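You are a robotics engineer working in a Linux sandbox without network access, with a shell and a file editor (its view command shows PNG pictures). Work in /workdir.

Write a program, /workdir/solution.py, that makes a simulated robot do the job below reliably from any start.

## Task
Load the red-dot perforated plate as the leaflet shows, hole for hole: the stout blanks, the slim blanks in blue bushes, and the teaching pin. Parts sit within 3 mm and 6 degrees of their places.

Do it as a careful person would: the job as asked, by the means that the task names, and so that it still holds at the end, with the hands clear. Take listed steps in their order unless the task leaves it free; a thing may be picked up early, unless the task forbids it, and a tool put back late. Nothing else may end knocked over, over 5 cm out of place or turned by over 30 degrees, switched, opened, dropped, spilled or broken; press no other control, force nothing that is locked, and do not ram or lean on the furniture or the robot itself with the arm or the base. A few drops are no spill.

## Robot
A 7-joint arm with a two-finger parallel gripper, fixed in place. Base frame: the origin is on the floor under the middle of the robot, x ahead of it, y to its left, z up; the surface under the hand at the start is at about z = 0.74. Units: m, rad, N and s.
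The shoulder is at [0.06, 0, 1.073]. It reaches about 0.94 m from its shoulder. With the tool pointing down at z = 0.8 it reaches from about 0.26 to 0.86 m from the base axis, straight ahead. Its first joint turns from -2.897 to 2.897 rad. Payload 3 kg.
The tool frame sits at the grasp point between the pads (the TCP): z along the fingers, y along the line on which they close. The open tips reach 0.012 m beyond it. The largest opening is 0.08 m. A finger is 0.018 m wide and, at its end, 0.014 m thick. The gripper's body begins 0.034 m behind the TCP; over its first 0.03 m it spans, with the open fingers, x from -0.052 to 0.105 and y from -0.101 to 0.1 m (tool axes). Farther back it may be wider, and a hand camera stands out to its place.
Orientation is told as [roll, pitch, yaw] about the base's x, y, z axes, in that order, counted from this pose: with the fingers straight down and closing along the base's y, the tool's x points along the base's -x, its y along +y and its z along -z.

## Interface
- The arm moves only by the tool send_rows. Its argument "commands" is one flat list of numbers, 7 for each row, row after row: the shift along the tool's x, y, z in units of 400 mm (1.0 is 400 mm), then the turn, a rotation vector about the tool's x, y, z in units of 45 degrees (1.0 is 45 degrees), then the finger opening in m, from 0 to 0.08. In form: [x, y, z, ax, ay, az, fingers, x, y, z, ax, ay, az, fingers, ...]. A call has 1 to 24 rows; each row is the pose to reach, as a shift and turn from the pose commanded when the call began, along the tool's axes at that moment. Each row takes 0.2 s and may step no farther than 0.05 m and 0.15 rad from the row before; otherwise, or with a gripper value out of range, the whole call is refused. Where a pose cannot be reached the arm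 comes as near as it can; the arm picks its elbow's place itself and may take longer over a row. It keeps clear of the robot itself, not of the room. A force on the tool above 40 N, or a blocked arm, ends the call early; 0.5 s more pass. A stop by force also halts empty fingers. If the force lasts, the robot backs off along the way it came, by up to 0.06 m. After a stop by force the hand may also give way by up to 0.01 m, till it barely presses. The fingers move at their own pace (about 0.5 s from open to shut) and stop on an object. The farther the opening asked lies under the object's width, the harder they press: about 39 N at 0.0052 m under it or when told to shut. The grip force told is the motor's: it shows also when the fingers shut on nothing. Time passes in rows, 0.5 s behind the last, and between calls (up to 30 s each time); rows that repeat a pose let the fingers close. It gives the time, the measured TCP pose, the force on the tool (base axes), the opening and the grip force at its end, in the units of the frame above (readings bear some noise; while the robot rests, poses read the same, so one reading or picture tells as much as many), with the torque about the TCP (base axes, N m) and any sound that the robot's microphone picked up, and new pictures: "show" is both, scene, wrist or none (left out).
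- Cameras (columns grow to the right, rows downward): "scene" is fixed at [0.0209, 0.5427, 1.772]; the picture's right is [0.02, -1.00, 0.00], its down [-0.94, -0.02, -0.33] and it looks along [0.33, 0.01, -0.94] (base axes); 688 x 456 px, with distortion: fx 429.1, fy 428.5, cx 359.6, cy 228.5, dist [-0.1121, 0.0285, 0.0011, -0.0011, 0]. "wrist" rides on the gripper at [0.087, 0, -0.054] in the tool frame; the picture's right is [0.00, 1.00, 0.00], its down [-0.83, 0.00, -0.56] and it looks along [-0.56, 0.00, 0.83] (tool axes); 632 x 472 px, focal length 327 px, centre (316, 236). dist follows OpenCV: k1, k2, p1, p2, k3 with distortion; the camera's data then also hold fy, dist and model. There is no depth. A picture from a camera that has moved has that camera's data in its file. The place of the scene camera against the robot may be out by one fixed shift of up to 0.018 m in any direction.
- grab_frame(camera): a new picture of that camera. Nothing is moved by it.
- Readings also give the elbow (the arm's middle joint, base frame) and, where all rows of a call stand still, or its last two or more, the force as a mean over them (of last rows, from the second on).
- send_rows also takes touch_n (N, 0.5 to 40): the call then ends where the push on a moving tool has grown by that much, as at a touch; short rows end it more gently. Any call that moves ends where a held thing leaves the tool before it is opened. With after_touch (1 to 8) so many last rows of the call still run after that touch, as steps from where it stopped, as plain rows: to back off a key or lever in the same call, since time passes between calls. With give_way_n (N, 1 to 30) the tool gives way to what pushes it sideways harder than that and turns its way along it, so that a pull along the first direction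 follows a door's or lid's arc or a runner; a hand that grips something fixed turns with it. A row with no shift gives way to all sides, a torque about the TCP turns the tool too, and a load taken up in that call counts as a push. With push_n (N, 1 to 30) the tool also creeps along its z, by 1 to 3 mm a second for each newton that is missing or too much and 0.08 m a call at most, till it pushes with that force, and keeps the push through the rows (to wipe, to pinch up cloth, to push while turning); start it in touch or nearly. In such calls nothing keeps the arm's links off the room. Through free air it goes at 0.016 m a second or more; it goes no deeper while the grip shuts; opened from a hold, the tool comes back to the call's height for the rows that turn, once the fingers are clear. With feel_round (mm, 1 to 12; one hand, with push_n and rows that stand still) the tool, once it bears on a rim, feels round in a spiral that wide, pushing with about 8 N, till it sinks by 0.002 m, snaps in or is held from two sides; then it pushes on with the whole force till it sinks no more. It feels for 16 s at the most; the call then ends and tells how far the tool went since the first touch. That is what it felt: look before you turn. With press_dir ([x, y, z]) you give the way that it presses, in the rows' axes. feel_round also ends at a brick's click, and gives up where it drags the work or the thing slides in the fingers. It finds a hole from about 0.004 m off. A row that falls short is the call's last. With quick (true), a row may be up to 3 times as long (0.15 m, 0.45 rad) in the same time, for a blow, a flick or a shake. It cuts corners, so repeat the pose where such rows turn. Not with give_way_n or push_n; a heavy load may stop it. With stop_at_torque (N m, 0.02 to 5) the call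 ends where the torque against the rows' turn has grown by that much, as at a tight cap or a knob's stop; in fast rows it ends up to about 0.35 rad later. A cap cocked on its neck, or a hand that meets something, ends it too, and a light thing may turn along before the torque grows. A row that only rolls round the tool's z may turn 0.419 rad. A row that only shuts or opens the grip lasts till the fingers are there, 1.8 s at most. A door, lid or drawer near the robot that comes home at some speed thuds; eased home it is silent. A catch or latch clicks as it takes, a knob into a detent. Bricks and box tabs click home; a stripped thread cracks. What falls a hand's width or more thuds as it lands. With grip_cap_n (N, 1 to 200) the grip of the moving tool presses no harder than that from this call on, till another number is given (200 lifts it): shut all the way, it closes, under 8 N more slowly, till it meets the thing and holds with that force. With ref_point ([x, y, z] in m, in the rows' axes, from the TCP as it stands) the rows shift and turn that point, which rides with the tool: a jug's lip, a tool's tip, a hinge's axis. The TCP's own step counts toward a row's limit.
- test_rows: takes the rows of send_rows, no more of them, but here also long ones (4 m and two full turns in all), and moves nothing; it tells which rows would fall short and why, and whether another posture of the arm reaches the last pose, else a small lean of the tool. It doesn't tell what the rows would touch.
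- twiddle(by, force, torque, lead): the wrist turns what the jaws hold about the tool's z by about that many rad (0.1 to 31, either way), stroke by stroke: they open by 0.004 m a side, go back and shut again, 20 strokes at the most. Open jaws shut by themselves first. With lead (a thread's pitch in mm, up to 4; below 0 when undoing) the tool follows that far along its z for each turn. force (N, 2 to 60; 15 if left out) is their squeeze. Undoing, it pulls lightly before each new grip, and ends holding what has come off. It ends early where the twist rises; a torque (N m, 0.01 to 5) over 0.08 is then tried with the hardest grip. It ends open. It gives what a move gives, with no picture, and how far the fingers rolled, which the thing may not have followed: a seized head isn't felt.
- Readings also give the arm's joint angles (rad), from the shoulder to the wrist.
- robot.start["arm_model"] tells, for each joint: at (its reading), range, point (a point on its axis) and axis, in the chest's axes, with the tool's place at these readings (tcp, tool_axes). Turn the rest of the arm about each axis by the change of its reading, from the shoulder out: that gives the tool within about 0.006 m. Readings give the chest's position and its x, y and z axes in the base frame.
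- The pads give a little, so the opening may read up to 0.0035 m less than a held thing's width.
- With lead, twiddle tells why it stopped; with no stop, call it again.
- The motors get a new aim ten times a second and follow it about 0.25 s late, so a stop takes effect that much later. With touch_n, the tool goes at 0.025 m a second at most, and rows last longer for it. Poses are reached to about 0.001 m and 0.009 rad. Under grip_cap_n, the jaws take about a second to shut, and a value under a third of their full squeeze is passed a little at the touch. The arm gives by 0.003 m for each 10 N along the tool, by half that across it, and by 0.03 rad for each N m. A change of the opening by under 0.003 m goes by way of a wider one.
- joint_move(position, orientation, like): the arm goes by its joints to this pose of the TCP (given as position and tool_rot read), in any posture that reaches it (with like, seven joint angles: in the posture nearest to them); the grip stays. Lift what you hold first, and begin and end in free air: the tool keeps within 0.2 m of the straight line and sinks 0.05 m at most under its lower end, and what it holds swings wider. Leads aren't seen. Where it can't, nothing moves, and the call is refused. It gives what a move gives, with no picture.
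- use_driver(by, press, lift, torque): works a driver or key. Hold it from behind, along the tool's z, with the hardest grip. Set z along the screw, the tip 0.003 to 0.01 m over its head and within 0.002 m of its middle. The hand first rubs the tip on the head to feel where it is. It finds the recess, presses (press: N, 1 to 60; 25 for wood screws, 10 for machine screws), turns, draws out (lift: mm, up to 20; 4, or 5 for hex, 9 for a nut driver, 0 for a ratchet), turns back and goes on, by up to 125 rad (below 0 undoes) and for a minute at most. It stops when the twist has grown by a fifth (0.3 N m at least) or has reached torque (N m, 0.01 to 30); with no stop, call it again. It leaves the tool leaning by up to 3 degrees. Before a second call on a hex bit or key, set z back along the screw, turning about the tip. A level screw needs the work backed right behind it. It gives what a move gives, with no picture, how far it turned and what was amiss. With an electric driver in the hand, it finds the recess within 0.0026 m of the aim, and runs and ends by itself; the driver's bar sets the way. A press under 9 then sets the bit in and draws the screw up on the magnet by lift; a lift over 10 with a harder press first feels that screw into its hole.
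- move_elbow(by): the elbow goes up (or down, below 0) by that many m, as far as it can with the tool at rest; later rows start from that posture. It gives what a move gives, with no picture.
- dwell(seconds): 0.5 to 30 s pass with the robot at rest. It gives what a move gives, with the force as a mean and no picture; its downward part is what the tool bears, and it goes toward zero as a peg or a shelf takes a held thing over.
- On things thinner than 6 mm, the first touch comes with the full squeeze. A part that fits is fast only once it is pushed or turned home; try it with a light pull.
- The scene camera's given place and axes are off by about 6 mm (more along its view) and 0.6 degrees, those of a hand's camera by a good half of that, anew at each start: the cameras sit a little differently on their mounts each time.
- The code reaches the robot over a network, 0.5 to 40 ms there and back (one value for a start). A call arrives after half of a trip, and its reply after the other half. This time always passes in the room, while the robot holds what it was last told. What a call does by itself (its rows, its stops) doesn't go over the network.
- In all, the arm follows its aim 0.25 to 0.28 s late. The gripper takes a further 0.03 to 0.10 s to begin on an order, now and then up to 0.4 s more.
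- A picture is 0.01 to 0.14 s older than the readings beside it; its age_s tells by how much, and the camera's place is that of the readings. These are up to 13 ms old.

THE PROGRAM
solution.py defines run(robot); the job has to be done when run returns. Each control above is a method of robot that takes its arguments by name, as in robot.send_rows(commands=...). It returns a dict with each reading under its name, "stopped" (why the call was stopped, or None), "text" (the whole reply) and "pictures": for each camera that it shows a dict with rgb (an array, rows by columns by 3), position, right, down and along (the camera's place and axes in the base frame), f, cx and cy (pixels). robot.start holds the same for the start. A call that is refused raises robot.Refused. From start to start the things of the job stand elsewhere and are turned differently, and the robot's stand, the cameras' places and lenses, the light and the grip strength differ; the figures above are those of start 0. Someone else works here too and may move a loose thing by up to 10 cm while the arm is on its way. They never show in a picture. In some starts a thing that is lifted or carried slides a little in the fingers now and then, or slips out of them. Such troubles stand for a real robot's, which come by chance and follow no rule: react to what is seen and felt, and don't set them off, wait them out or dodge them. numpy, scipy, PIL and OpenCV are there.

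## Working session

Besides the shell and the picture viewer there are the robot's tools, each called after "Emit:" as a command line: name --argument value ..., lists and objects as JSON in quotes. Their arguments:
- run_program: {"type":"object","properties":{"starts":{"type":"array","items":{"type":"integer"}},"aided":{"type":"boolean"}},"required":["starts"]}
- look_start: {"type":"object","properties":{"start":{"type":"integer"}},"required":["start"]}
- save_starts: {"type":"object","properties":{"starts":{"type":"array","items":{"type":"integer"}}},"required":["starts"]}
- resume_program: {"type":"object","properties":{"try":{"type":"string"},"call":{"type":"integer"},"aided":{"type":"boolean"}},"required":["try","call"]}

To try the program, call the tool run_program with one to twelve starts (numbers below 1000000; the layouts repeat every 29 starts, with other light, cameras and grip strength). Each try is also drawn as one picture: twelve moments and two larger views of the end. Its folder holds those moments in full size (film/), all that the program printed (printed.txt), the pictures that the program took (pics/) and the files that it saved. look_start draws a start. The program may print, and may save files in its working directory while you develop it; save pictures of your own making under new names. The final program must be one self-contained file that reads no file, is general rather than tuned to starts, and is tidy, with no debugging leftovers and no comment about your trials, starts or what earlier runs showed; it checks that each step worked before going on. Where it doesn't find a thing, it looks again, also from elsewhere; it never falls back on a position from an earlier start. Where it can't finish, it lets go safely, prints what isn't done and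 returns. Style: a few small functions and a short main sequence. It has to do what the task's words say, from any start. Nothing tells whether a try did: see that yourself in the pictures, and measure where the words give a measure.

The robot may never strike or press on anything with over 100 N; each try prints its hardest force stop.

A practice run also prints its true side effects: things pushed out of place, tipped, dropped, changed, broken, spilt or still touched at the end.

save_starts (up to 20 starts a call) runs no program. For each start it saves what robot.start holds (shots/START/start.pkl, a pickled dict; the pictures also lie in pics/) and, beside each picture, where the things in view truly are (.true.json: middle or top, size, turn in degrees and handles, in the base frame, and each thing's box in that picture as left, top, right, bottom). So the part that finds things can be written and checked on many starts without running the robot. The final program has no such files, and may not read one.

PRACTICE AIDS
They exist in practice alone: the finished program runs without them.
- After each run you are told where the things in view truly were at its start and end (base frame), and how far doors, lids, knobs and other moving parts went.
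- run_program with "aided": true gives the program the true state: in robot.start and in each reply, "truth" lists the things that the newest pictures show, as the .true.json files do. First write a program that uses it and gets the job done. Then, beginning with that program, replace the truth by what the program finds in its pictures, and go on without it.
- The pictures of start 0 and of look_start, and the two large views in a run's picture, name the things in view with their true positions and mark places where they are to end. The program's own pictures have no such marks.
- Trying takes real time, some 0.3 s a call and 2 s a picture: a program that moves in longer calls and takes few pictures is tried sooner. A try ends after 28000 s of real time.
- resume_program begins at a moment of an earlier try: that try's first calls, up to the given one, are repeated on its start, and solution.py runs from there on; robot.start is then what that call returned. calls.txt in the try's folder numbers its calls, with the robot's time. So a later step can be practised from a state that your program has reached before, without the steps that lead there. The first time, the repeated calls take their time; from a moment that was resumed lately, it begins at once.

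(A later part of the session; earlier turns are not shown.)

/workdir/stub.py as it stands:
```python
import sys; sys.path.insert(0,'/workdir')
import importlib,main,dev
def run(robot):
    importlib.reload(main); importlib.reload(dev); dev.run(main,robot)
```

```bash
cd /workdir && sed -n 640,1000p main.py; cat dev.py ed.py sm.sh
```

```text
                    yield cost, way, pick, place, goal


def plan(scene, seat):
    """The part to take next, nearest to the plate first, and the best way for it."""
    best = 60, None
    for part in sorted(scene.loose, key=lambda p: np.linalg.norm(p.middle - scene.plate.at)):
        if part.kind == seat.kind and best[0] > 3:
            cost, *way = min(ways(scene, part, seat), key=lambda w: w[0])
            on_plate = np.linalg.norm((part.middle - scene.plate.at)[:2]) < 0.11
            best = min(best, (cost + 5 * len(scene.misses(part)) - 10 * on_plate, part, *way), key=lambda b: b[0])
    if best[1] is None:
        raise Mishap(f'no {seat.kind} is in sight and within reach')
    return best[1:]


# ---------------------------------------------------------------- the arm

class Arm:
    def __init__(self, robot):
        self.robot, self.reading = robot, robot.start
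        self.opening, self.yaw = 0.08, robot.start['tool_rot'][2]
        self.mount, self.gain = np.zeros(6), np.ones(3, np.float32)
        self.held = None  # the part in the fingers, in the tool's frame

    @property
    def tcp(self):
        return np.array(self.reading['position'])

    @property
    def axes(self):
        return Rotation.from_euler('xyz', self.reading['tool_rot']).as_matrix() @ TOOL_DOWN

    @property
    def pose(self):
        a = self.axes
        return np.r_[self.tcp, self.yaw + wrap(np.arctan2(-a[0, 1], a[1, 1]) - self.yaw), np.arctan2(a[2, 0], -a[2, 2])]

    @property
    def part(self):
        return Body(self.held.kind, self.tcp + self.axes @ self.held.at, self.axes @ self.held.axes)

    def hold(self, part):
        self.held = Body(part.kind, (part.at - self.tcp) @ self.axes, self.axes.T @ part.axes)

    def follow(self, poses, **options):
        """Goes through the poses and comes to rest; tells whether nothing stopped it."""
        for start in range(0, len(poses), 21):
            rows = poses[np.minimum(np.arange(start, min(start + 21, len(poses)) + 2), min(start + 21, len(poses)) - 1)]
            shifts = (rows[:, :3] - self.tcp) @ self.axes / 0.4
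            turns = Rotation.from_matrix(self.axes.T @ tool_axes(rows)).as_rotvec()
            commands = np.c_[shifts, turns * (abs(turns).max() > 0.007) / (np.pi / 4), np.full(len(rows), self.opening)]
            self.reading = self.robot.send_rows(commands=commands.ravel().tolist(), **options)
            self.yaw = rows[-1, 3]
            if self.held and self.reading['opening'] < 0.5 * PARTS[self.held.kind].width:
                kind, self.held = self.held.kind, None
                raise Mishap(f'the {kind} is not in the fingers')
            if self.reading['stopped'] or np.linalg.norm(self.tcp - rows[-1, :3]) > 0.012:
                return False
        return True

    def move(self, goal, step=0.03, **options):
        return self.follow(line_of(self.pose, goal, step), **options)

    def shift(self, by, step=0.03, **options):
        return self.move(self.pose + np.r_[by, 0, 0], step, **options)

    def settle(self, goal, point=np.zeros(3)):
        """Brings the tool to the pose, exactly so at one point of its frame."""
        for _ in range(5):
            miss = goal[:3] + tool_axes(goal) @ point - self.tcp - self.axes @ point
            if abs(goal - self.pose)[3:].max() > 0.012:
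                self.move(goal, 0.008)
            elif np.linalg.norm(miss * [1, 1, 0.5]) > 0.0006:
                self.shift(miss, 0.008)

    def set_fingers(self, opening):
        self.opening = opening
        self.follow(np.tile(self.pose, (3, 1)))

    def look(self):
        return View(self.robot.grab_frame(camera='wrist')['pictures']['wrist'], self)


def drawn_in(poses, reach):
    """The poses, moved toward the robot as far as it takes to keep the wrist within that reach."""
    for _ in range(3):
        poses[:, :2] -= unit(poses[:, :2] - SHOULDER[:2]) * (arm_line(poses)[1] - reach).clip(0)[:, None]
    return poses


def line_of(start, goal, step=0.03):
    """Poses along the straight way, but with the arm no more stretched than need be."""
    way, spans = goal - start, arm_line(np.array([start, goal]))[1]
    n = int(max(np.linalg.norm(way[:3]) / step, np.linalg.norm(way[3:]) / 0.11)) + 1
    share = np.linspace(0, 1, n + 1)[1:]
    return drawn_in(start + way * share[:, None], np.interp(share, [0, 1], spans).clip(0.69, REACH + 0.002))


def travel(arm, scene, goal):
    """Goes up and across to above the goal, no lower than it, with room under the hand for its load to slide."""
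    start, across = arm.pose, line_of(arm.pose, goal, 0.01)
    load = [arm.held.place(piece[::4]) for piece in SHAPES[arm.held.kind]] if arm.held else []
    points = carried(across, np.concatenate([HAND[::3], *fingers(arm.reading['opening']), *load]))
    line = arm_line(across)[0]
    lift = np.maximum((scene.relief(0.015)(points) + HOVER - points[..., 2]).max(1),
                      (scene.relief(0.05)(line) + 0.075 - line[..., 2]).max(1))
    z = max((across[:, 2] + lift).max(), start[2], goal[2])
    over_start, over_goal = drawn_in(np.array([np.r_[p[:2], z, p[3:]] for p in (start, goal)]), REACH)
    if not arm.follow(np.r_[line_of(start, over_start), [over_start], line_of(over_start, over_goal)]):
        raise Mishap('the way is blocked')


def raised(pose, by):
    return pose + np.r_[0, 0, by, 0, 0]


# ---------------------------------------------------------------- the job

def view_from(arm, pose):
    if not arm.move(pose, 0.04):
        raise Mishap('the way to a viewpoint is blocked')
    return arm.look()


def view_of(arm, point, distance, yaw, pitch, aside=0.0):
    pose = np.r_[point, azimuth(point) + yaw, pitch]
    pose[:3] -= tool_axes(pose) @ (CAMERA_AT + distance * CAMERA_ALONG + [0, aside, 0])
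    return view_from(arm, drawn_in(pose[None], 0.7)[0])


def seek_plate(arm):
    start = azimuth(arm.tcp)
    for az in np.array([0, 0.6, -0.6, 1.2, -1.2]) + start / 2:
        plate = find_plate(view_from(arm, np.r_[polar(az, 0.47, 1.1), az, 0.1]))
        if plate.score > 0.7:
            return plate
    raise Mishap('the plate is not in sight')


def look_round(arm, scene, turn):
    """Looks at the plate from close by and at the whole bench from above, and notes what stands where."""
    middle = seek_plate(arm).at
    views = [view_of(arm, middle, 0.25, *way) for way in
             ((-1.4, 0.45, 0.05), (-0.7, -0.05, -0.05), (0.8, 0.0, 0.05), (1.6, 0.45, -0.05), (2.6, 0.2, 0))]
    for radius, pitch, sweep in ((0.5, 0.3, (0.6, 0.2, -0.2, -0.6)), (0.65, 0.2, (-0.6, -0.3, 0, 0.3, 0.6))):
        views += [view_from(arm, np.r_[polar(az, radius, 1.05), az + turn, pitch]) for az in azimuth(middle) + sweep]
    scene.plate = calibrate(arm, views)
    panel = find_panel(views, scene.plate)
    scene.leaflet = replace(panel, kind='leaflet')
    if not scene.plan:
        views += [view_of(arm, panel.place(-PANEL_SCALE * RED_DOT), 0.33, yaw, 0.0) for yaw in (0.4, -0.2)]
        scene.plan = read_plan(views, panel)
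    find_things(views, scene)


def check_in_place(things, view):
    for thing in things:
        if len(outline(view, thing)[0]) > 25 and refit(thing, [view]).score < 0.3:
            raise Mishap(f'a {thing.kind} is no longer where it was')


def pick(arm, scene, part, pose):
    """Takes the part, checking from above and from close by that it is still there."""
    arm.opening, views = PARTS[part.kind].width + GAP, []
    travel(arm, scene, raised(pose, 0.11))
    for height in (0.11, 0.04):
        arm.move(raised(pose, height), 0.02)
        views.append(arm.look())
        check_in_place([part], views[-1])
        part = refit(part, views)
        pose = grasp_pose(part, pose[3], pose[4])
    arm.settle(raised(pose, 0.04))
    if not arm.move(raised(pose, 0.004), 0.005, touch_n=5):
        raise Mishap(f'the hand met something on its way to the {part.kind}')
    arm.settle(pose)
    arm.set_fingers(0.0)
    if abs(arm.reading['opening'] - PARTS[part.kind].width) > 0.003:
        raise Mishap(f'the fingers did not close on the {part.kind}')
    grip, y = part.grip, arm.axes[:, 1]
    axis = unit(part.axes[:, 2] - y * (y @ part.axes[:, 2]))
    foot = part.along(grip) - y * (y @ (part.along(grip) - arm.tcp)) - grip * axis
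    arm.hold(Body(part.kind, foot, np.c_[np.cross(y, axis), y, axis]))
    if not arm.shift(0.035 * UP, 0.008):
        raise Mishap(f'the {part.kind} does not come free')


def see_held(arm, view):
    """Follows the part in the fingers, where it may have slid down or swung."""
    x, y, z = arm.axes.T
    swing = np.r_[np.cross(y, arm.part.at - arm.tcp), y]
    slack = np.c_[np.r_[x, 0, 0, 0] * 0.0005, np.r_[y, 0, 0, 0] * 0.0005, np.r_[z, 0, 0, 0] * 0.002, swing * 0.003]
    slides = [0 * UP] + [way * d for way in (-UP, z) for d in np.arange(0.003, 0.028, 0.003)]
    fits = [fit(arm.part.moved(np.r_[slide, 0, 0, 0]), [view], slack, (5, 4, 3, 3)) for slide in slides]
    arm.hold(max(fits, key=lambda part: part.score - 0.3 * np.linalg.norm(part.at - arm.part.at) ** 0.5))


def pose_for(arm, goal, yaw):
    """The tool's pose that brings the held part's foot to the goal's and gives it the goal's lean."""
    def lean(axis):
        return np.arctan2(axis[0], axis[2])

    pose = np.r_[goal.at, yaw, wrap(lean(goal.axes[:, 2] @ turned(yaw)) - lean(TOOL_DOWN @ arm.held.axes[:, 2]))]
    pose[:3] -= tool_axes(pose) @ arm.held.at
    return pose


def over(arm, seat, yaw, height):
    """The tool's pose that holds the part's foot so high over the mouth of its hole."""
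    return raised(pose_for(arm, seat, yaw), seat.floor - seat.at[2] + height)


def lower_in(arm, seat, yaw):
    """Lowers the part into the hole, feeling round for it if it meets the rim; tells whether it is in."""
    if arm.move(over(arm, seat, yaw, 0.005), 0.005, touch_n=6):
        arm.settle(over(arm, seat, yaw, 0.004), arm.held.at)
    home = pose_for(arm, seat, yaw)
    arm.shift((max(home[2], lowest(seat, home[4])) - arm.tcp[2]) * UP, 0.003, touch_n=8)
    if arm.part.at[2] > seat.floor - 0.009:
        arm.follow(np.tile(arm.pose, (2, 1)), push_n=6, feel_round=4, press_dir=(-UP @ arm.axes).tolist())
    return arm.part.at[2] < seat.floor - 0.009


def insert(arm, scene, place, yaw):
    """Puts the held part into its hole, aiming anew if it stays out."""
    travel(arm, scene, over(arm, scene.seat(*place), yaw, HOVER))
    for _ in range(4):
        arm.move(over(arm, scene.seat(*place), yaw, HOVER), 0.02)
        view = arm.look()
        see_held(arm, view)
        see_plate(scene, view)
        if lower_in(arm, scene.seat(*place), yaw):
            return
        arm.shift(0.015 * UP, 0.008)
    raise Mishap(f'the {place[0]} does not go into its hole')


def let_go(arm):
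    arm.held = None
    if arm.opening == 0:
        arm.set_fingers(min(arm.reading['opening'] + GAP, 0.08))
    arm.shift(0.05 * UP, 0.012)


def set_down(arm, scene, goal, yaw):
    travel(arm, scene, raised(pose_for(arm, goal, yaw), HOVER))
    see_held(arm, arm.look())
    arm.move(raised(pose_for(arm, goal, yaw), HOVER), 0.02)
    arm.move(raised(pose_for(arm, goal, yaw), 0.006), 0.005, touch_n=3)
    arm.move(raised(pose_for(arm, goal, yaw), -0.006), 0.002, touch_n=3)
    let_go(arm)


def load(arm, scene, place):
    """Brings one part to its place and tells whether it is home; one that needs a new grip is set down instead."""
    seat = scene.seat(*place)
    part, way, pick_pose, place_pose, goal = plan(scene, seat)
    scene.missed.append((part, pick_pose))
    pick(arm, scene, way, pick_pose)
    scene.missed.pop()
    scene.loose.remove(part)
    if goal is not seat:
        set_down(arm, scene, goal, place_pose[3])
        return False
    insert(arm, scene, place, place_pose[3])
    let_go(arm)
    view = arm.look()
    see_plate(scene, view)
    if not is_home(scene.seat(*place), [view]):
        raise Mishap(f'the {seat.kind} is not home')
    scene.filled.append(place)
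    return True


def get_clear(arm, scene):
    """Sets down what is still in the fingers, on the free spot or else on what is under it, and takes the hand up."""
    if arm.held:
        yaw = azimuth(scene.spot) + 1.2
        goals = [at_rest(arm.held, scene, yaw, lean) for lean in (0, np.pi / 2, -np.pi / 2)]
        try:
            set_down(arm, scene, min(goals, key=lambda g: abs(pose_for(arm, g, yaw)[4])), yaw)
        except Mishap:
            drop, arm.held = (arm.tcp[2] - scene.bench if arm.held else 0), None
            arm.shift(-drop * UP, 0.004, touch_n=3)
    let_go(arm)
    arm.move(np.r_[arm.tcp[:2], 1.05, arm.pose[3:]])
    arm.opening = 0.08


def run(robot):
    arm, scene = Arm(robot), Scene()
    for turn in (0, 0, 0.7, -0.7, 0, 1.2, 0.3, -0.3):
        try:
            look_round(arm, scene, turn)
            if not scene.empty:
                print('The plate is loaded.')
                return
            for place in scene.empty:
                if not load(arm, scene, place):
                    break
        except Mishap as mishap:
            print(f'Looking again: {mishap}.')
        get_clear(arm, scene)
    print('Not done:', scene.empty)
"""development harness: logs calls, traces functions, allows replay"""
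import pickle,time,sys,copy,numpy as np,cv2
np.set_printoptions(precision=4,suppress=True,linewidth=200)
class Rec:
    def __init__(s,robot,log): s._r=robot; s.start=robot.start; s.Refused=robot.Refused; s.log=log; log.append(('start',{},pack(robot.start)))
    def __getattr__(s,n):
        f=getattr(s._r,n)
        def g(**k):
            r=f(**k); s.log.append((n,k,pack(r)))
            if r.get('stopped'): say('   stop@%d'%(len(s.log)-1),r['stopped'][:90],r.get('force'))
            return r
        return g
def pack(r):
    r=dict(r); r['pictures']={k:dict(p,rgb=cv2.imencode('.png',p['rgb'])[1]) for k,p in r.get('pictures',{}).items() if k=='wrist'}; return r
def unpack(r):
    r=dict(r); r['pictures']={k:dict(p,rgb=cv2.imdecode(p['rgb'],1)) for k,p in r['pictures'].items()}; return r
class End(BaseException): pass
class Play:
    class Refused(Exception): pass
    def __init__(s,path): s.log=pickle.load(open(path,'rb')); s.start=unpack(s.log[0][2]); s.i=0
    def __getattr__(s,n):
        def g(**k):
            s.i+=1
            if s.i>=len(s.log) or s.log[s.i][0]!=n: raise End(s.i)
            r=s.log[s.i][2]
            if r.get('stopped'): say('   stop@%d'%s.i,r['stopped'][:90],r.get('force'))
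            return unpack(r)
        return g
OUT=[None]; COUNT=[lambda:0]
def say(*a): print(*a,file=OUT[0] or sys.stdout,flush=True)
def B(b): return '%s(%.4f %.4f %.4f ax %.2f %.2f %.2f s%.2f)'%(b.kind,*b.at,*b.axes[:,2],b.score)
def trace(m):
    def wrap(name,show):
        f=getattr(m,name,None)
        if f is None: return
        def g(*a,**k):
            t=time.process_time(); pre=copy.copy(a[0].held) if hasattr(a[0],'held') else None
            r=f(*a,**k); s=show(r,pre,*a)
            if s: say('[%d %.1fs]'%(COUNT[0](),time.process_time()-t),name,s)
            return r
        setattr(m,name,g)
    wrap('calibrate',lambda r,p,arm,v:'%s %s mount %s'%(B(r),np.degrees(np.arctan2(r.axes[1,0],r.axes[0,0])).round(2),arm.mount))
    wrap('find_panel',lambda r,p,*a:B(r))
    wrap('find_things',lambda r,p,v,s,*a:'seats %d empty %d spot %s\n    '%(len(s.plan),len(s.empty),s.spot)+'\n    '.join(B(b) for b in s.holders+s.loose))
    H=lambda h:'%s %.1f'%((h.at*1000).round(2),np.degrees(np.arctan2(h.axes[0,2],-h.axes[2,2])))
    wrap('pick',lambda r,p,arm,*a:'held %s open %s grip %s'%(H(arm.held),arm.reading['opening'],arm.reading['gripper_force']))
    wrap('see_held',lambda r,p,arm,*a:'%s slid %.1f best %s'%(H(arm.held),1000*np.linalg.norm(arm.held.at-p.at),np.round([last[-19].score,max(b.score for b in last[-18:])],2)))
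    wrap('see_plate',lambda r,p,s,v:'%s %.2f holes %d'%(s.plate.at,np.degrees(np.arctan2(s.plate.axes[1,0],s.plate.axes[0,0])),holes[0]))
    wrap('lower_in',lambda r,p,arm,seat,*a:'%s foot-seat %s force %s'%(r,((arm.part.at-seat.at)*1000).round(2),arm.reading['force']))
    wrap('read_plan',lambda r,p,*a:' '.join('%s%d'%(k[:2],h) for k,h in r))
    h0=m.hole_centres; holes=[0]
    def hc(*a): r=h0(*a); holes[0]=len(r); return r
    m.hole_centres=hc
    f0=m.fit; last=[]
    def fit(*a,**k): last.append(f0(*a,**k)); del last[:-30]; return last[-1]
    m.fit=fit
    wrap('is_home',lambda r,p,seat,v:'%s %s %s'%(seat.kind,r,np.round([b.score for b in last[-4:]],2)) if r or last[-4].score>0.25 or len(v)<3 else '')
    w0=m.ways; costs=[]
    def ways(*a):
        r=list(w0(*a)); costs.append(round(float(min(w[0] for w in r)),1)); return r
    m.ways=ways
    wrap('plan',lambda r,p,s,seat,*a:(' '.join(['%s%s'%(B(r[1]),' down %.3f'%r[1].reach_down if r[1].reach_down else ''),str(costs),'pick',str(r[2]),'place',str(r[3]),'seat' if r[4] is seat else B(r[4])]),costs.clear())[0])
    i0=m.Mishap.__init__
    def init(s,*a): say('[%d] MISHAP'%COUNT[0](),*a); Exception.__init__(s,*a)
    m.Mishap.__init__=init
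def run(m,robot):
    log=[]; OUT[0]=open('trace.txt','w'); COUNT[0]=lambda:len(log)-1; trace(m)
    try: m.run(Rec(robot,log))
    finally: pickle.dump(log,open('log.pkl','wb')); OUT[0].close()
def replay(m,path):
    p=Play(path); COUNT[0]=lambda:p.i; trace(m)
    try: m.run(p)
    except End as e: say('replay ends',e)
if __name__=='__main__':
    import main; replay(main,sys.argv[1]+'/log.pkl')
class F:
    def __init__(s,p='main.py'): s.p=p; s.s=open(p).read()
    def rep(s,a,b):
        assert s.s.count(a)==1,(s.s.count(a),a)
        s.s=s.s.replace(a,b)
    def cut(s,a,b,new):
        i=s.s.index(a); j=s.s.index(b,i) if b else len(s.s)
        s.s=s.s[:i]+new+s.s[j:]
    def save(s): open(s.p,'w').write(s.s)
#!/bin/bash
# short summary of runs
for r in "$@"; do python watch.py $r | grep -vE "gloves|marker|leaflet" | cut -c1-180; grep -E "MISHAP|False|stop@|^\[.*plan .*\)$" $r/trace.txt | sed 's/the force on the tool changed by as much as was asked; the commanded pos/touch/' | cut -c1-210 | head -${N:-25}; done
```

```bash
cd /workdir && cp main.py tmp/main_v3.py && cp stub.py solution.py && cat watch.py rounds.py calls.py off.py
```

```text
"""tells from an aided log when things slid in the hand or moved elsewhere"""
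import pickle,sys,numpy as np,main as m
from scipy.spatial.transform import Rotation as R
np.set_printoptions(precision=1,suppress=True,linewidth=200)
for path in sys.argv[1:]:
    L=pickle.load(open(path+'/log.pkl','rb')); print(path); known=[]; last=None; r0=None
    for i,(n,k,r) in enumerate(L):
        if 'position' in r: r0=r
        if r.get('sound') or 'heard' in r.get('text','') or 'sound' in r.get('text',''): print('  ',i,'SOUND',[l for l in r['text'].split('\n') if 'sound' in l or 'heard' in l])
        p=np.array(r0['position']); A=R.from_euler('xyz',r0['tool_rot']).as_matrix()@m.TOOL_DOWN
        gripping=r0['gripper_force']>5 and r0['opening']>0.004; now=None
        for t in r.get('truth') or []:
            c=np.array(t['centre']); q=(c-p)@A*1000
            if gripping and np.linalg.norm(q[:2])<25 and abs(q[2])<60 and abs(q[1])<4 and t['name'].split()[0] in('stout','slim','reducing','teaching') and abs(min(t['size'])-r0['opening'])<0.004:
                now=q,t['tilt']
                if last is not None and (np.linalg.norm(q-last[0])>1.8 or abs(t['tilt']-last[1])>1.5): print('  ',i,'t%.0f'%r0['time'],'in hand',t['name'][:6],last[0],'->',q,'tilt',last[1],t['tilt'],'pitch %.0f'%np.degrees(np.arccos(-A[2,2])),'z %.3f'%p[2],r0['opening'],r0['gripper_force'])
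                continue
            if not any(nm==t['name'] and np.linalg.norm(c-o)<0.003 for nm,o in known):
                if i>31 and np.linalg.norm(c[:2]-p[:2])>0.004 or i>31 and t['tilt']>3: print('  ',i,'t%.0f'%r0['time'],'new place',t['name'],t['centre'],t['yaw'],t['tilt'],'tcp',p.round(3).tolist())
                known.append((t['name'],c))
        last=now if gripping else None
"""extracts the views of each look_round of a run into tmp/views_RUN.pkl (raw pictures with their readings)"""
import sys,pickle,numpy as np,main as m,dev
class A(m.Arm):
    def __init__(s,r): s.reading=r; s.mount=np.zeros(6); s.gain=np.ones(3,np.float32); s.held=None
def views_at(L,end,n=14,arm=None):
    idx=[i for i in range(end+1) if L[i][0]=='grab_frame'][-n:]; V=[]
    for i in idx:
        j=i
        while 'position' not in L[j][2]: j-=1
        a=A(L[j][2])
        if arm is not None: a.mount,a.gain=arm.mount,arm.gain
        V.append(m.View(dev.unpack(L[i][2])['pictures']['wrist'],a))
    return V,a
import pickle,sys,numpy as np
L=pickle.load(open(sys.argv[1]+'/log.pkl','rb'))
for rg in sys.argv[2:]:
  a,b=map(int,rg.split('-'))
  for i in range(a,min(b+1,len(L))):
    n,k,r=L[i]
    if n=='grab_frame': print(i,'pic',r['pictures']['wrist'].get('age_s')); continue
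    print(i,n[:4],len(k.get('commands',[]))//7,k.get('touch_n',''),'t%.1f'%r['time'],r['position'],r['tool_rot'],r['force'],r['opening'],r['gripper_force'],r.get('sound',''),'STOP' if r.get('stopped') else '')
"""replays look_round offline on a recorded run and compares with the truth in the log"""
import sys,pickle,numpy as np,cv2,main as m,dev
K={'stout':'stout','slim':'slim','reducing':'bush','teaching':'pin','wide':'wide holder','narrow':'narrow holder'}
def first_round(path,quiet=False):
    p=dev.Play(path+'/log.pkl'); arm=m.Arm(p); keep={}
    c=m.calibrate
    def cal(arm,views): keep['views']=views; return c(arm,views)
    m.calibrate=cal
    try: scene=m.look_round(arm,0)
    except m.Mishap as e: scene=None; print(e)
    finally: m.calibrate=c
    T={}
    for _,_,r in p.log[:p.i+1]:
        for t in r.get('truth') or []: T[t['name'],tuple(t['centre'])]=t
    return arm,scene,keep['views'],list(T.values())
def draw(view,bodies,colour=(0,0,255),zoom=1):
    im=cv2.resize((view.rgb[...,::-1]*1.3).clip(0,255).astype(np.uint8),None,fx=zoom,fy=zoom,interpolation=cv2.INTER_CUBIC)
    for b in bodies:
        for p in view.project(m.outline(view,b)[0]): cv2.circle(im,tuple(((p+.5)*zoom-.5).round().astype(int).tolist()),0 if zoom<3 else 1,colour,-1)
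    return im[::-1,::-1].copy()
if __name__=='__main__':
    dev.trace(m)
    for path in sys.argv[1:]:
        print(path); arm,s,V,T=first_round(path)
        pickle.dump((s,V,T),open('tmp/'+path.rstrip('/').split('/')[-1]+'.pkl','wb'))
        if s is None: continue
        o=[]
        for t in T:
            k=K.get(t['name'].split()[0]); c=[b for b in s.holders+s.loose if b.kind==k]
            if k: o.append(k[:2]+' '+(str(min(((b.middle-t['centre'])[:2]*1000 for b in c),key=np.linalg.norm).round(1)) if c else 'MISSING'))
        print('; '.join(o)); print([(e.kind[:2],int(np.linalg.norm(s.plate.place(m.HOLES)[:,:2]-e.at[:2],axis=1).argmin())) for e in s.empty])
```

Emit:
run_program --starts '[2,24,5,18]' --aided true

```text
start 2: the program ran to its end; ended at 656 s after 372 calls; force stops 0; side effects: none; picture: runs/016_start2/film.png
truly, at the start (base frame, m): stout carbide blank middle [0.302, 0.608, 0.796], turned 164.0 degrees; stout carbide blank middle [0.344, 0.596, 0.796], turned 164.0 degrees; stout carbide blank middle [0.386, 0.584, 0.796], turned 164.0 degrees; teaching pin middle [0.46, 0.646, 0.781], turned 48.0 degrees; reducing bush middle [0.547, 0.288, 0.756], turned 86.0 degrees; slim carbide blank middle [0.695, 0.322, 0.786], turned 135.0 degrees; reducing bush middle [0.638, 0.341, 0.75], turned 23.0 degrees; slim carbide blank middle [0.726, 0.291, 0.786], turned 135.0 degrees; reducing bush middle [0.755, 0.338, 0.756], turned 178.0 degrees; slim carbide blank middle [0.757, 0.26, 0.786], turned 135.0 degrees; reducing bush middle [0.709, 0.135, 0.756], turned -87.0 degrees; slim carbide blank middle [0.788, 0.228, 0.786], turned 135.0 degrees; red-dot perforated plate middle [0.544, 0.453, 0.767], turned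 -45.0 degrees; narrow blank holder middle [0.323, 0.602, 0.755], turned -16.0 degrees
truly, at the end (base frame, m): stout carbide blank middle [0.618, 0.462, 0.805], turned 141.0 degrees; stout carbide blank middle [0.586, 0.494, 0.805], turned 132.0 degrees; stout carbide blank middle [0.553, 0.527, 0.805], turned 128.0 degrees; teaching pin middle [0.536, 0.379, 0.796], turned 46.0 degrees; reducing bush middle [0.487, 0.493, 0.775], turned 63.0 degrees; slim carbide blank middle [0.487, 0.494, 0.795], turned 116.0 degrees; reducing bush middle [0.553, 0.428, 0.775], turned 178.0 degrees; slim carbide blank middle [0.52, 0.46, 0.795], turned 105.0 degrees; reducing bush middle [0.585, 0.395, 0.775], turned 48.0 degrees; slim carbide blank middle [0.553, 0.427, 0.795], turned 126.0 degrees; reducing bush middle [0.52, 0.46, 0.775], turned -93.0 degrees; slim carbide blank middle [0.586, 0.395, 0.795], turned 149.0 degrees; narrow blank holder middle [0.323, 0.602, 0.755], turned -16.0 degrees
The plate is loaded.

start 24: the program ran to its end; ended at 662 s after 371 calls; force stops 0; side effects: none; picture: runs/016_start24/film.png
truly, at the start (base frame, m): stout carbide blank middle [0.325, 0.751, 0.796], turned 160.0 degrees; stout carbide blank middle [0.366, 0.736, 0.796], turned 160.0 degrees; stout carbide blank middle [0.408, 0.721, 0.796], turned 160.0 degrees; teaching pin middle [0.305, 0.63, 0.781], turned -170.0 degrees; reducing bush middle [0.712, 0.426, 0.756], turned 111.0 degrees; slim carbide blank middle [0.564, 0.361, 0.786], turned 147.0 degrees; reducing bush middle [0.738, 0.24, 0.756], turned -100.0 degrees; slim carbide blank middle [0.601, 0.337, 0.786], turned 147.0 degrees; reducing bush middle [0.414, 0.423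, 0.756], turned 11.0 degrees; slim carbide blank middle [0.638, 0.313, 0.786], turned 147.0 degrees; reducing bush middle [0.764, 0.218, 0.756], turned 3.0 degrees; slim carbide blank middle [0.675, 0.289, 0.786], turned 147.0 degrees
truly, at the end (base frame, m): stout carbide blank middle [0.547, 0.531, 0.805], turned 136.0 degrees; stout carbide blank middle [0.516, 0.564, 0.805], turned 140.0 degrees; stout carbide blank middle [0.483, 0.598, 0.805], turned 139.0 degrees; teaching pin middle [0.463, 0.449, 0.796], turned 169.0 degrees; reducing bush middle [0.449, 0.532, 0.775], turned 90.0 degrees; slim carbide blank middle [0.417, 0.565, 0.795], turned 111.0 degrees; reducing bush middle [0.513, 0.466, 0.775], turned -88.0 degrees; slim carbide blank middle [0.449, 0.532, 0.795], turned 111.0 degrees; reducing bush middle [0.417, 0.565, 0.775], turned -33.0 degrees; slim carbide blank middle [0.481, 0.499, 0.795], turned 134.0 degrees; reducing bush middle [0.481, 0.499, 0.775], turned -35.0 degrees; slim carbide blank middle [0.513, 0.466, 0.795], turned 166.0 degrees; narrow blank holder middle [0.346, 0.743, 0.755], turned -20.0 degrees
The plate is loaded.

start 5: the program ran to its end; ended at 781 s after 455 calls; force stops 0; side effects: none; picture: runs/016_start5/film.png
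truly, at the start (base frame, m): stout carbide blank middle [0.694, 0.232, 0.796], turned 84.0 degrees; stout carbide blank middle [0.69, 0.188, 0.796], turned 84.0 degrees; stout carbide blank middle [0.686, 0.144, 0.796], turned 84.0 degrees; teaching pin middle [0.762, 0.012, 0.781], turned -130.0 degrees; reducing bush middle [0.844, -0.401, 0.756], turned 112.0 degrees; slim carbide blank middle [0.684, -0.263, 0.786], turned 96.0 degrees; reducing bush middle [0.514, -0.33, 0.756], turned 26.0 degrees; slim carbide blank middle [0.688, -0.307, 0.786], turned 96.0 degrees; reducing bush middle [0.66, -0.203, 0.756], turned 137.0 degrees; slim carbide blank middle [0.693, -0.351, 0.786], turned 96.0 degrees; reducing bush middle [0.77, -0.393, 0.756], turned 173.0 degrees; slim carbide blank middle [0.697, -0.394, 0.786], turned 96.0 degrees; wide blank holder middle [0.664, -0.331, 0.755], turned -84.0 degrees; red-dot perforated plate middle [0.655, -0.065, 0.767], turned -90.0 degrees
truly, at the end (base frame, m): stout carbide blank middle [0.713, -0.111, 0.805], turned 66.0 degrees; stout carbide blank middle [0.713, -0.065, 0.805], turned 74.0 degrees; stout carbide blank middle [0.713, -0.018, 0.805], turned 69.0 degrees; teaching pin middle [0.596, -0.111, 0.796], turned -11.0 degrees; reducing bush middle [0.644, -0.088, 0.775], turned 113.0 degrees; slim carbide blank middle [0.645, 0.005, 0.795], turned 74.0 degrees; reducing bush middle [0.643, -0.042, 0.775], turned -10.0 degrees; slim carbide blank middle [0.642, -0.042, 0.795], turned 66.0 degrees; reducing bush middle [0.644, 0.005, 0.775], turned -157.0 degrees; slim carbide blank middle [0.645, -0.088, 0.795], turned 155.0 degrees; reducing bush middle [0.644, -0.133, 0.775], turned 18.0 degrees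; slim carbide blank middle [0.644, -0.133, 0.795], turned 149.0 degrees; narrow blank holder middle [0.692, 0.21, 0.755], turned -96.0 degrees; box of nitrile gloves middle [0.955, 0.375, 0.773], turned -86.0 degrees
Looking again: the bush is not in the fingers.
Looking again: the slim is not in the fingers.
Looking again: the pin is not home.
The plate is loaded.

start 18: the program ran to its end; ended at 930 s after 527 calls; force stops 0; side effects: none; picture: runs/016_start18/film.png
truly, at the start (base frame, m): stout carbide blank middle [0.201, 0.687, 0.796], turned 151.0 degrees; stout carbide blank middle [0.24, 0.666, 0.796], turned 151.0 degrees; stout carbide blank middle [0.278, 0.645, 0.796], turned 151.0 degrees; teaching pin middle [0.342, 0.829, 0.781], turned 96.0 degrees; reducing bush middle [0.6, 0.275, 0.756], turned 136.0 degrees; slim carbide blank middle [0.634, 0.472, 0.786], turned 135.0 degrees; reducing bush middle [0.5, 0.328, 0.756], turned -53.0 degrees; slim carbide blank middle [0.665, 0.441, 0.786], turned 135.0 degrees; reducing bush middle [0.662, 0.513, 0.756], turned 47.0 degrees; slim carbide blank middle [0.696, 0.41, 0.786], turned 135.0 degrees; reducing bush middle [0.606, 0.348, 0.756], turned 154.0 degrees; slim carbide blank middle [0.727, 0.379, 0.786], turned 135.0 degrees; narrow blank holder middle [0.22, 0.677, 0.755], turned -29.0 degrees; red-dot perforated plate middle [0.474, 0.594, 0.767], turned -45.0 degrees
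truly, at the end (base frame, m): stout carbide blank middle [0.548, 0.603, 0.805], turned 117.0 degrees; stout carbide blank middle [0.515, 0.636, 0.805], turned 124.0 degrees; stout carbide blank middle [0.483, 0.668, 0.805], turned 103.0 degrees; teaching pin middle [0.465, 0.52, 0.796], turned 106.0 degrees; reducing bush middle [0.482, 0.57, 0.775], turned -68.0 degrees; slim carbide blank middle [0.416, 0.634, 0.795], turned 117.0 degrees; reducing bush middle [0.449, 0.603, 0.775], turned 128.0 degrees; slim carbide blank middle [0.449, 0.603, 0.795], turned 116.0 degrees; reducing bush middle [0.514, 0.537, 0.775], turned 108.0 degrees; slim carbide blank middle [0.481, 0.571, 0.795], turned 133.0 degrees; reducing bush middle [0.416, 0.635, 0.775], turned 118.0 degrees; slim carbide blank middle [0.514, 0.537, 0.795], turned 155.0 degrees; narrow blank holder middle [0.22, 0.677, 0.755], turned -29.0 degrees
Looking again: the bush is not in the fingers.
Looking again: the bush is not in the fingers.
The plate is loaded.
```

```bash
cd /workdir && N=40 ./sm.sh runs/016_start{2,24,5,18}
```

```text
runs/016_start2
   155 t290 in hand reduci [-0.9 -0.   4. ] -> [-0.3 -0.3  4.7] tilt 90 106 pitch 8 z 0.825 0.0185 41.8
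   160 t297 new place reducing bush [0.533, 0.141, 0.749] 80.0 81 tcp [0.541, 0.136, 0.758]
   212 t401 in hand reduci [ 5.7  0.6 14.5] -> [ 5.9 -0.2 14.4] tilt 81 3 pitch 41 z 0.847 0.019 42.3
   218 t410 new place reducing bush [0.552, 0.428, 0.775] 178.0 0 tcp [0.545, 0.426, 0.796]
[144 8.3s] plan bush(0.6314 0.3570 0.7491 ax 0.39 -0.92 0.04 s0.81) down 0.010 [9.6, 27.0] pick [0.638  0.3414 0.7548 1.972  0.1274] place [ 0.5419  0.1362  0.7587  2.618  -0.1919] bush(0.5265 0.1451 0.7586 ax 
   stop@159 stopped in row 5: touch [-0.2, 0.0, 1.1]
[196 0.1s] is_home slim False [0.28 0.18 0.25 0.19]
runs/016_start24
   74 t154 new place stout carbide blank [0.515, 0.565, 0.805] 142.0 1 tcp [0.511, 0.566, 0.838]
   171 t320 in hand reduci [ 2.2 -0.1  2.6] -> [ 2.6 -0.2  2. ] tilt 180 142 pitch 7 z 0.876 0.0194 30.2
   172 t324 in hand reduci [ 2.6 -0.2  2. ] -> [ 3.2 -0.   2.1] tilt 142 106 pitch 29 z 0.876 0.0194 29.8
   177 t332 new place reducing bush [0.198, 0.476, 0.749] 10.0 81 tcp [0.195, 0.483, 0.757]
   226 t426 in hand reduci [ 5.3  0.2 14. ] -> [ 6.2 -0.1 13.9] tilt 81 0 pitch 39 z 0.847 0.0188 30.1
   231 t433 new place reducing bush [0.515, 0.466, 0.775] -86.0 0 tcp [0.514, 0.462, 0.796]
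   336 t617 new place slim carbide blank [0.449, 0.532, 0.795] 111.0 0 tcp [0.462, 0.45, 0.816]
   stop@72 stopped in row 5: touch [0.3, -0.3, -2.1]
[160 2.9s] plan bush(0.7387 0.2401 0.7736 ax 0.00 0.00 -1.00 s0.91) [8.4] pick [ 0.7399  0.2368  0.7564 -1.2099  0.7854] place [ 0.1924  0.4882  0.7564  2.0944 -0.5062] bush(0.2044 0.4674 0.7590 ax -0.48 0.83 -
   stop@176 stopped in row 5: touch [-0.1, -0.8, 0.6]
   stop@335 stopped in row 4: touch [-0.1, -0.1, 1.4]
runs/016_start5
   166 SOUND ['heard: thud']
   166 t291 new place reducing bush [0.748, -0.341, 0.756] 131.0 0 tcp [0.719, -0.265, 0.872]
   222 t402 new place reducing bush [0.643, -0.088, 0.775] 108.0 0 tcp [0.64, -0.085, 0.796]
[34 0.1s] is_home slim False [0.27 0.17 0.19 0.17]
   stop@166 stopped in row 13: the held thing left the tool; the commanded pose is now the measured on [0.9, 1.3, 0.3]
[166] MISHAP the bush is not in the fingers
   stop@268 stopped in row 16: the force on the tool changed by as much as was asked; the commanded po [-0.3, 0.7, 0.8]
   stop@332 stopped in row 7: the held thing left the tool; the commanded pose is now the measured one [-0.2, -0.7, 0.2]
[332] MISHAP the slim is not in the fingers
   stop@389 stopped in row 16: the force on the tool changed by as much as was asked; the commanded po [0.1, 0.0, 1.1]
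[421 0.0s] is_home pin False [0.71 0.77 0.56 0.2 ]
[421] MISHAP the pin is not home
runs/016_start18
   110 t197 new place reducing bush [0.475, 0.399, 0.756] -133.0 180 tcp [0.428, 0.587, 0.846]
   185 t335 new place reducing bush [0.504, 0.399, 0.756] -96.0 180 tcp [0.466, 0.566, 0.844]
   235 t436 in hand reduci [-1.9  0.7  1.3] -> [-2.5 -0.4  0.9] tilt 180 106 pitch 44 z 0.793 0.0198 38.4
   240 t442 new place reducing bush [0.295, 0.447, 0.749] 20.0 81 tcp [0.297, 0.44, 0.757]
   285 t533 in hand reduci [-6.8 -0.5 13. ] -> [-8.8 -0.4 14.5] tilt 81 1 pitch 52 z 0.855 0.0188 37.7
   292 t543 new place reducing bush [0.449, 0.602, 0.775] 135.0 0 tcp [0.443, 0.604, 0.797]
   305 t571 in hand reduci [-1.4  0.1  2. ] -> [-1.3 -0.2  2.5] tilt 180 122 pitch 29 z 0.796 0.0197 37.9
   306 t573 in hand reduci [-1.3 -0.2  2.5] -> [-2.  -0.1  2.8] tilt 122 106 pitch 44 z 0.792 0.0197 37.8
   311 t580 new place reducing bush [0.148, 0.487, 0.749] -96.0 80 tcp [0.151, 0.492, 0.757]
   358 t672 in hand reduci [ 3.9  0.3 16.9] -> [ 4.2 -0.5 16.5] tilt 81 3 pitch 37 z 0.847 0.0188 37.9
   364 t681 new place reducing bush [0.482, 0.568, 0.775] -68.0 0 tcp [0.48, 0.561, 0.795]
   491 t884 new place teaching pin [0.465, 0.52, 0.796] 106.0 0 tcp [0.464, 0.516, 0.815]
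   stop@95 stopped in row 5: touch [-0.5, -0.8, -0.7]
   stop@96 stopped in row 4: it sank and bears again, or is held from two sides; the commanded pose i [-0.2, 0.5, 0.1]
   stop@110 stopped in row 14: the held thing left the tool; the commanded pose is now the measured on [-2.4, -0.9, -1.1]
[110] MISHAP the bush is not in the fingers
   stop@185 stopped in row 16: the held thing left the tool; the commanded pose is now the measured on [-2.6, 1.7, -0.4]
[185] MISHAP the bush is not in the fingers
[218 7.7s] plan bush(0.4754 0.3990 0.7746 ax 0.00 -0.00 -1.00 s0.84) [8.9, 10.0, 25.4] pick [ 0.4729  0.3984  0.7571  0.2153 -0.5237] place [0.2972 0.433  0.757  1.5708 0.768 ] bush(0.2972 0.4559 0.7596 ax -0.0
   stop@239 stopped in row 6: touch [-0.8, 0.6, 1.8]
[294 4.2s] plan bush(0.5040 0.3993 0.7743 ax 0.00 0.00 -1.00 s0.88) [8.7, 26.2] pick [ 0.5035  0.3969  0.7569  1.3825 -0.5236] place [0.1577 0.4961 0.7569 3.6652 0.768 ] bush(0.1378 0.4846 0.7594 ax 0.83 0.48 -
   stop@310 stopped in row 5: touch [-0.2, 0.0, -0.1]
```

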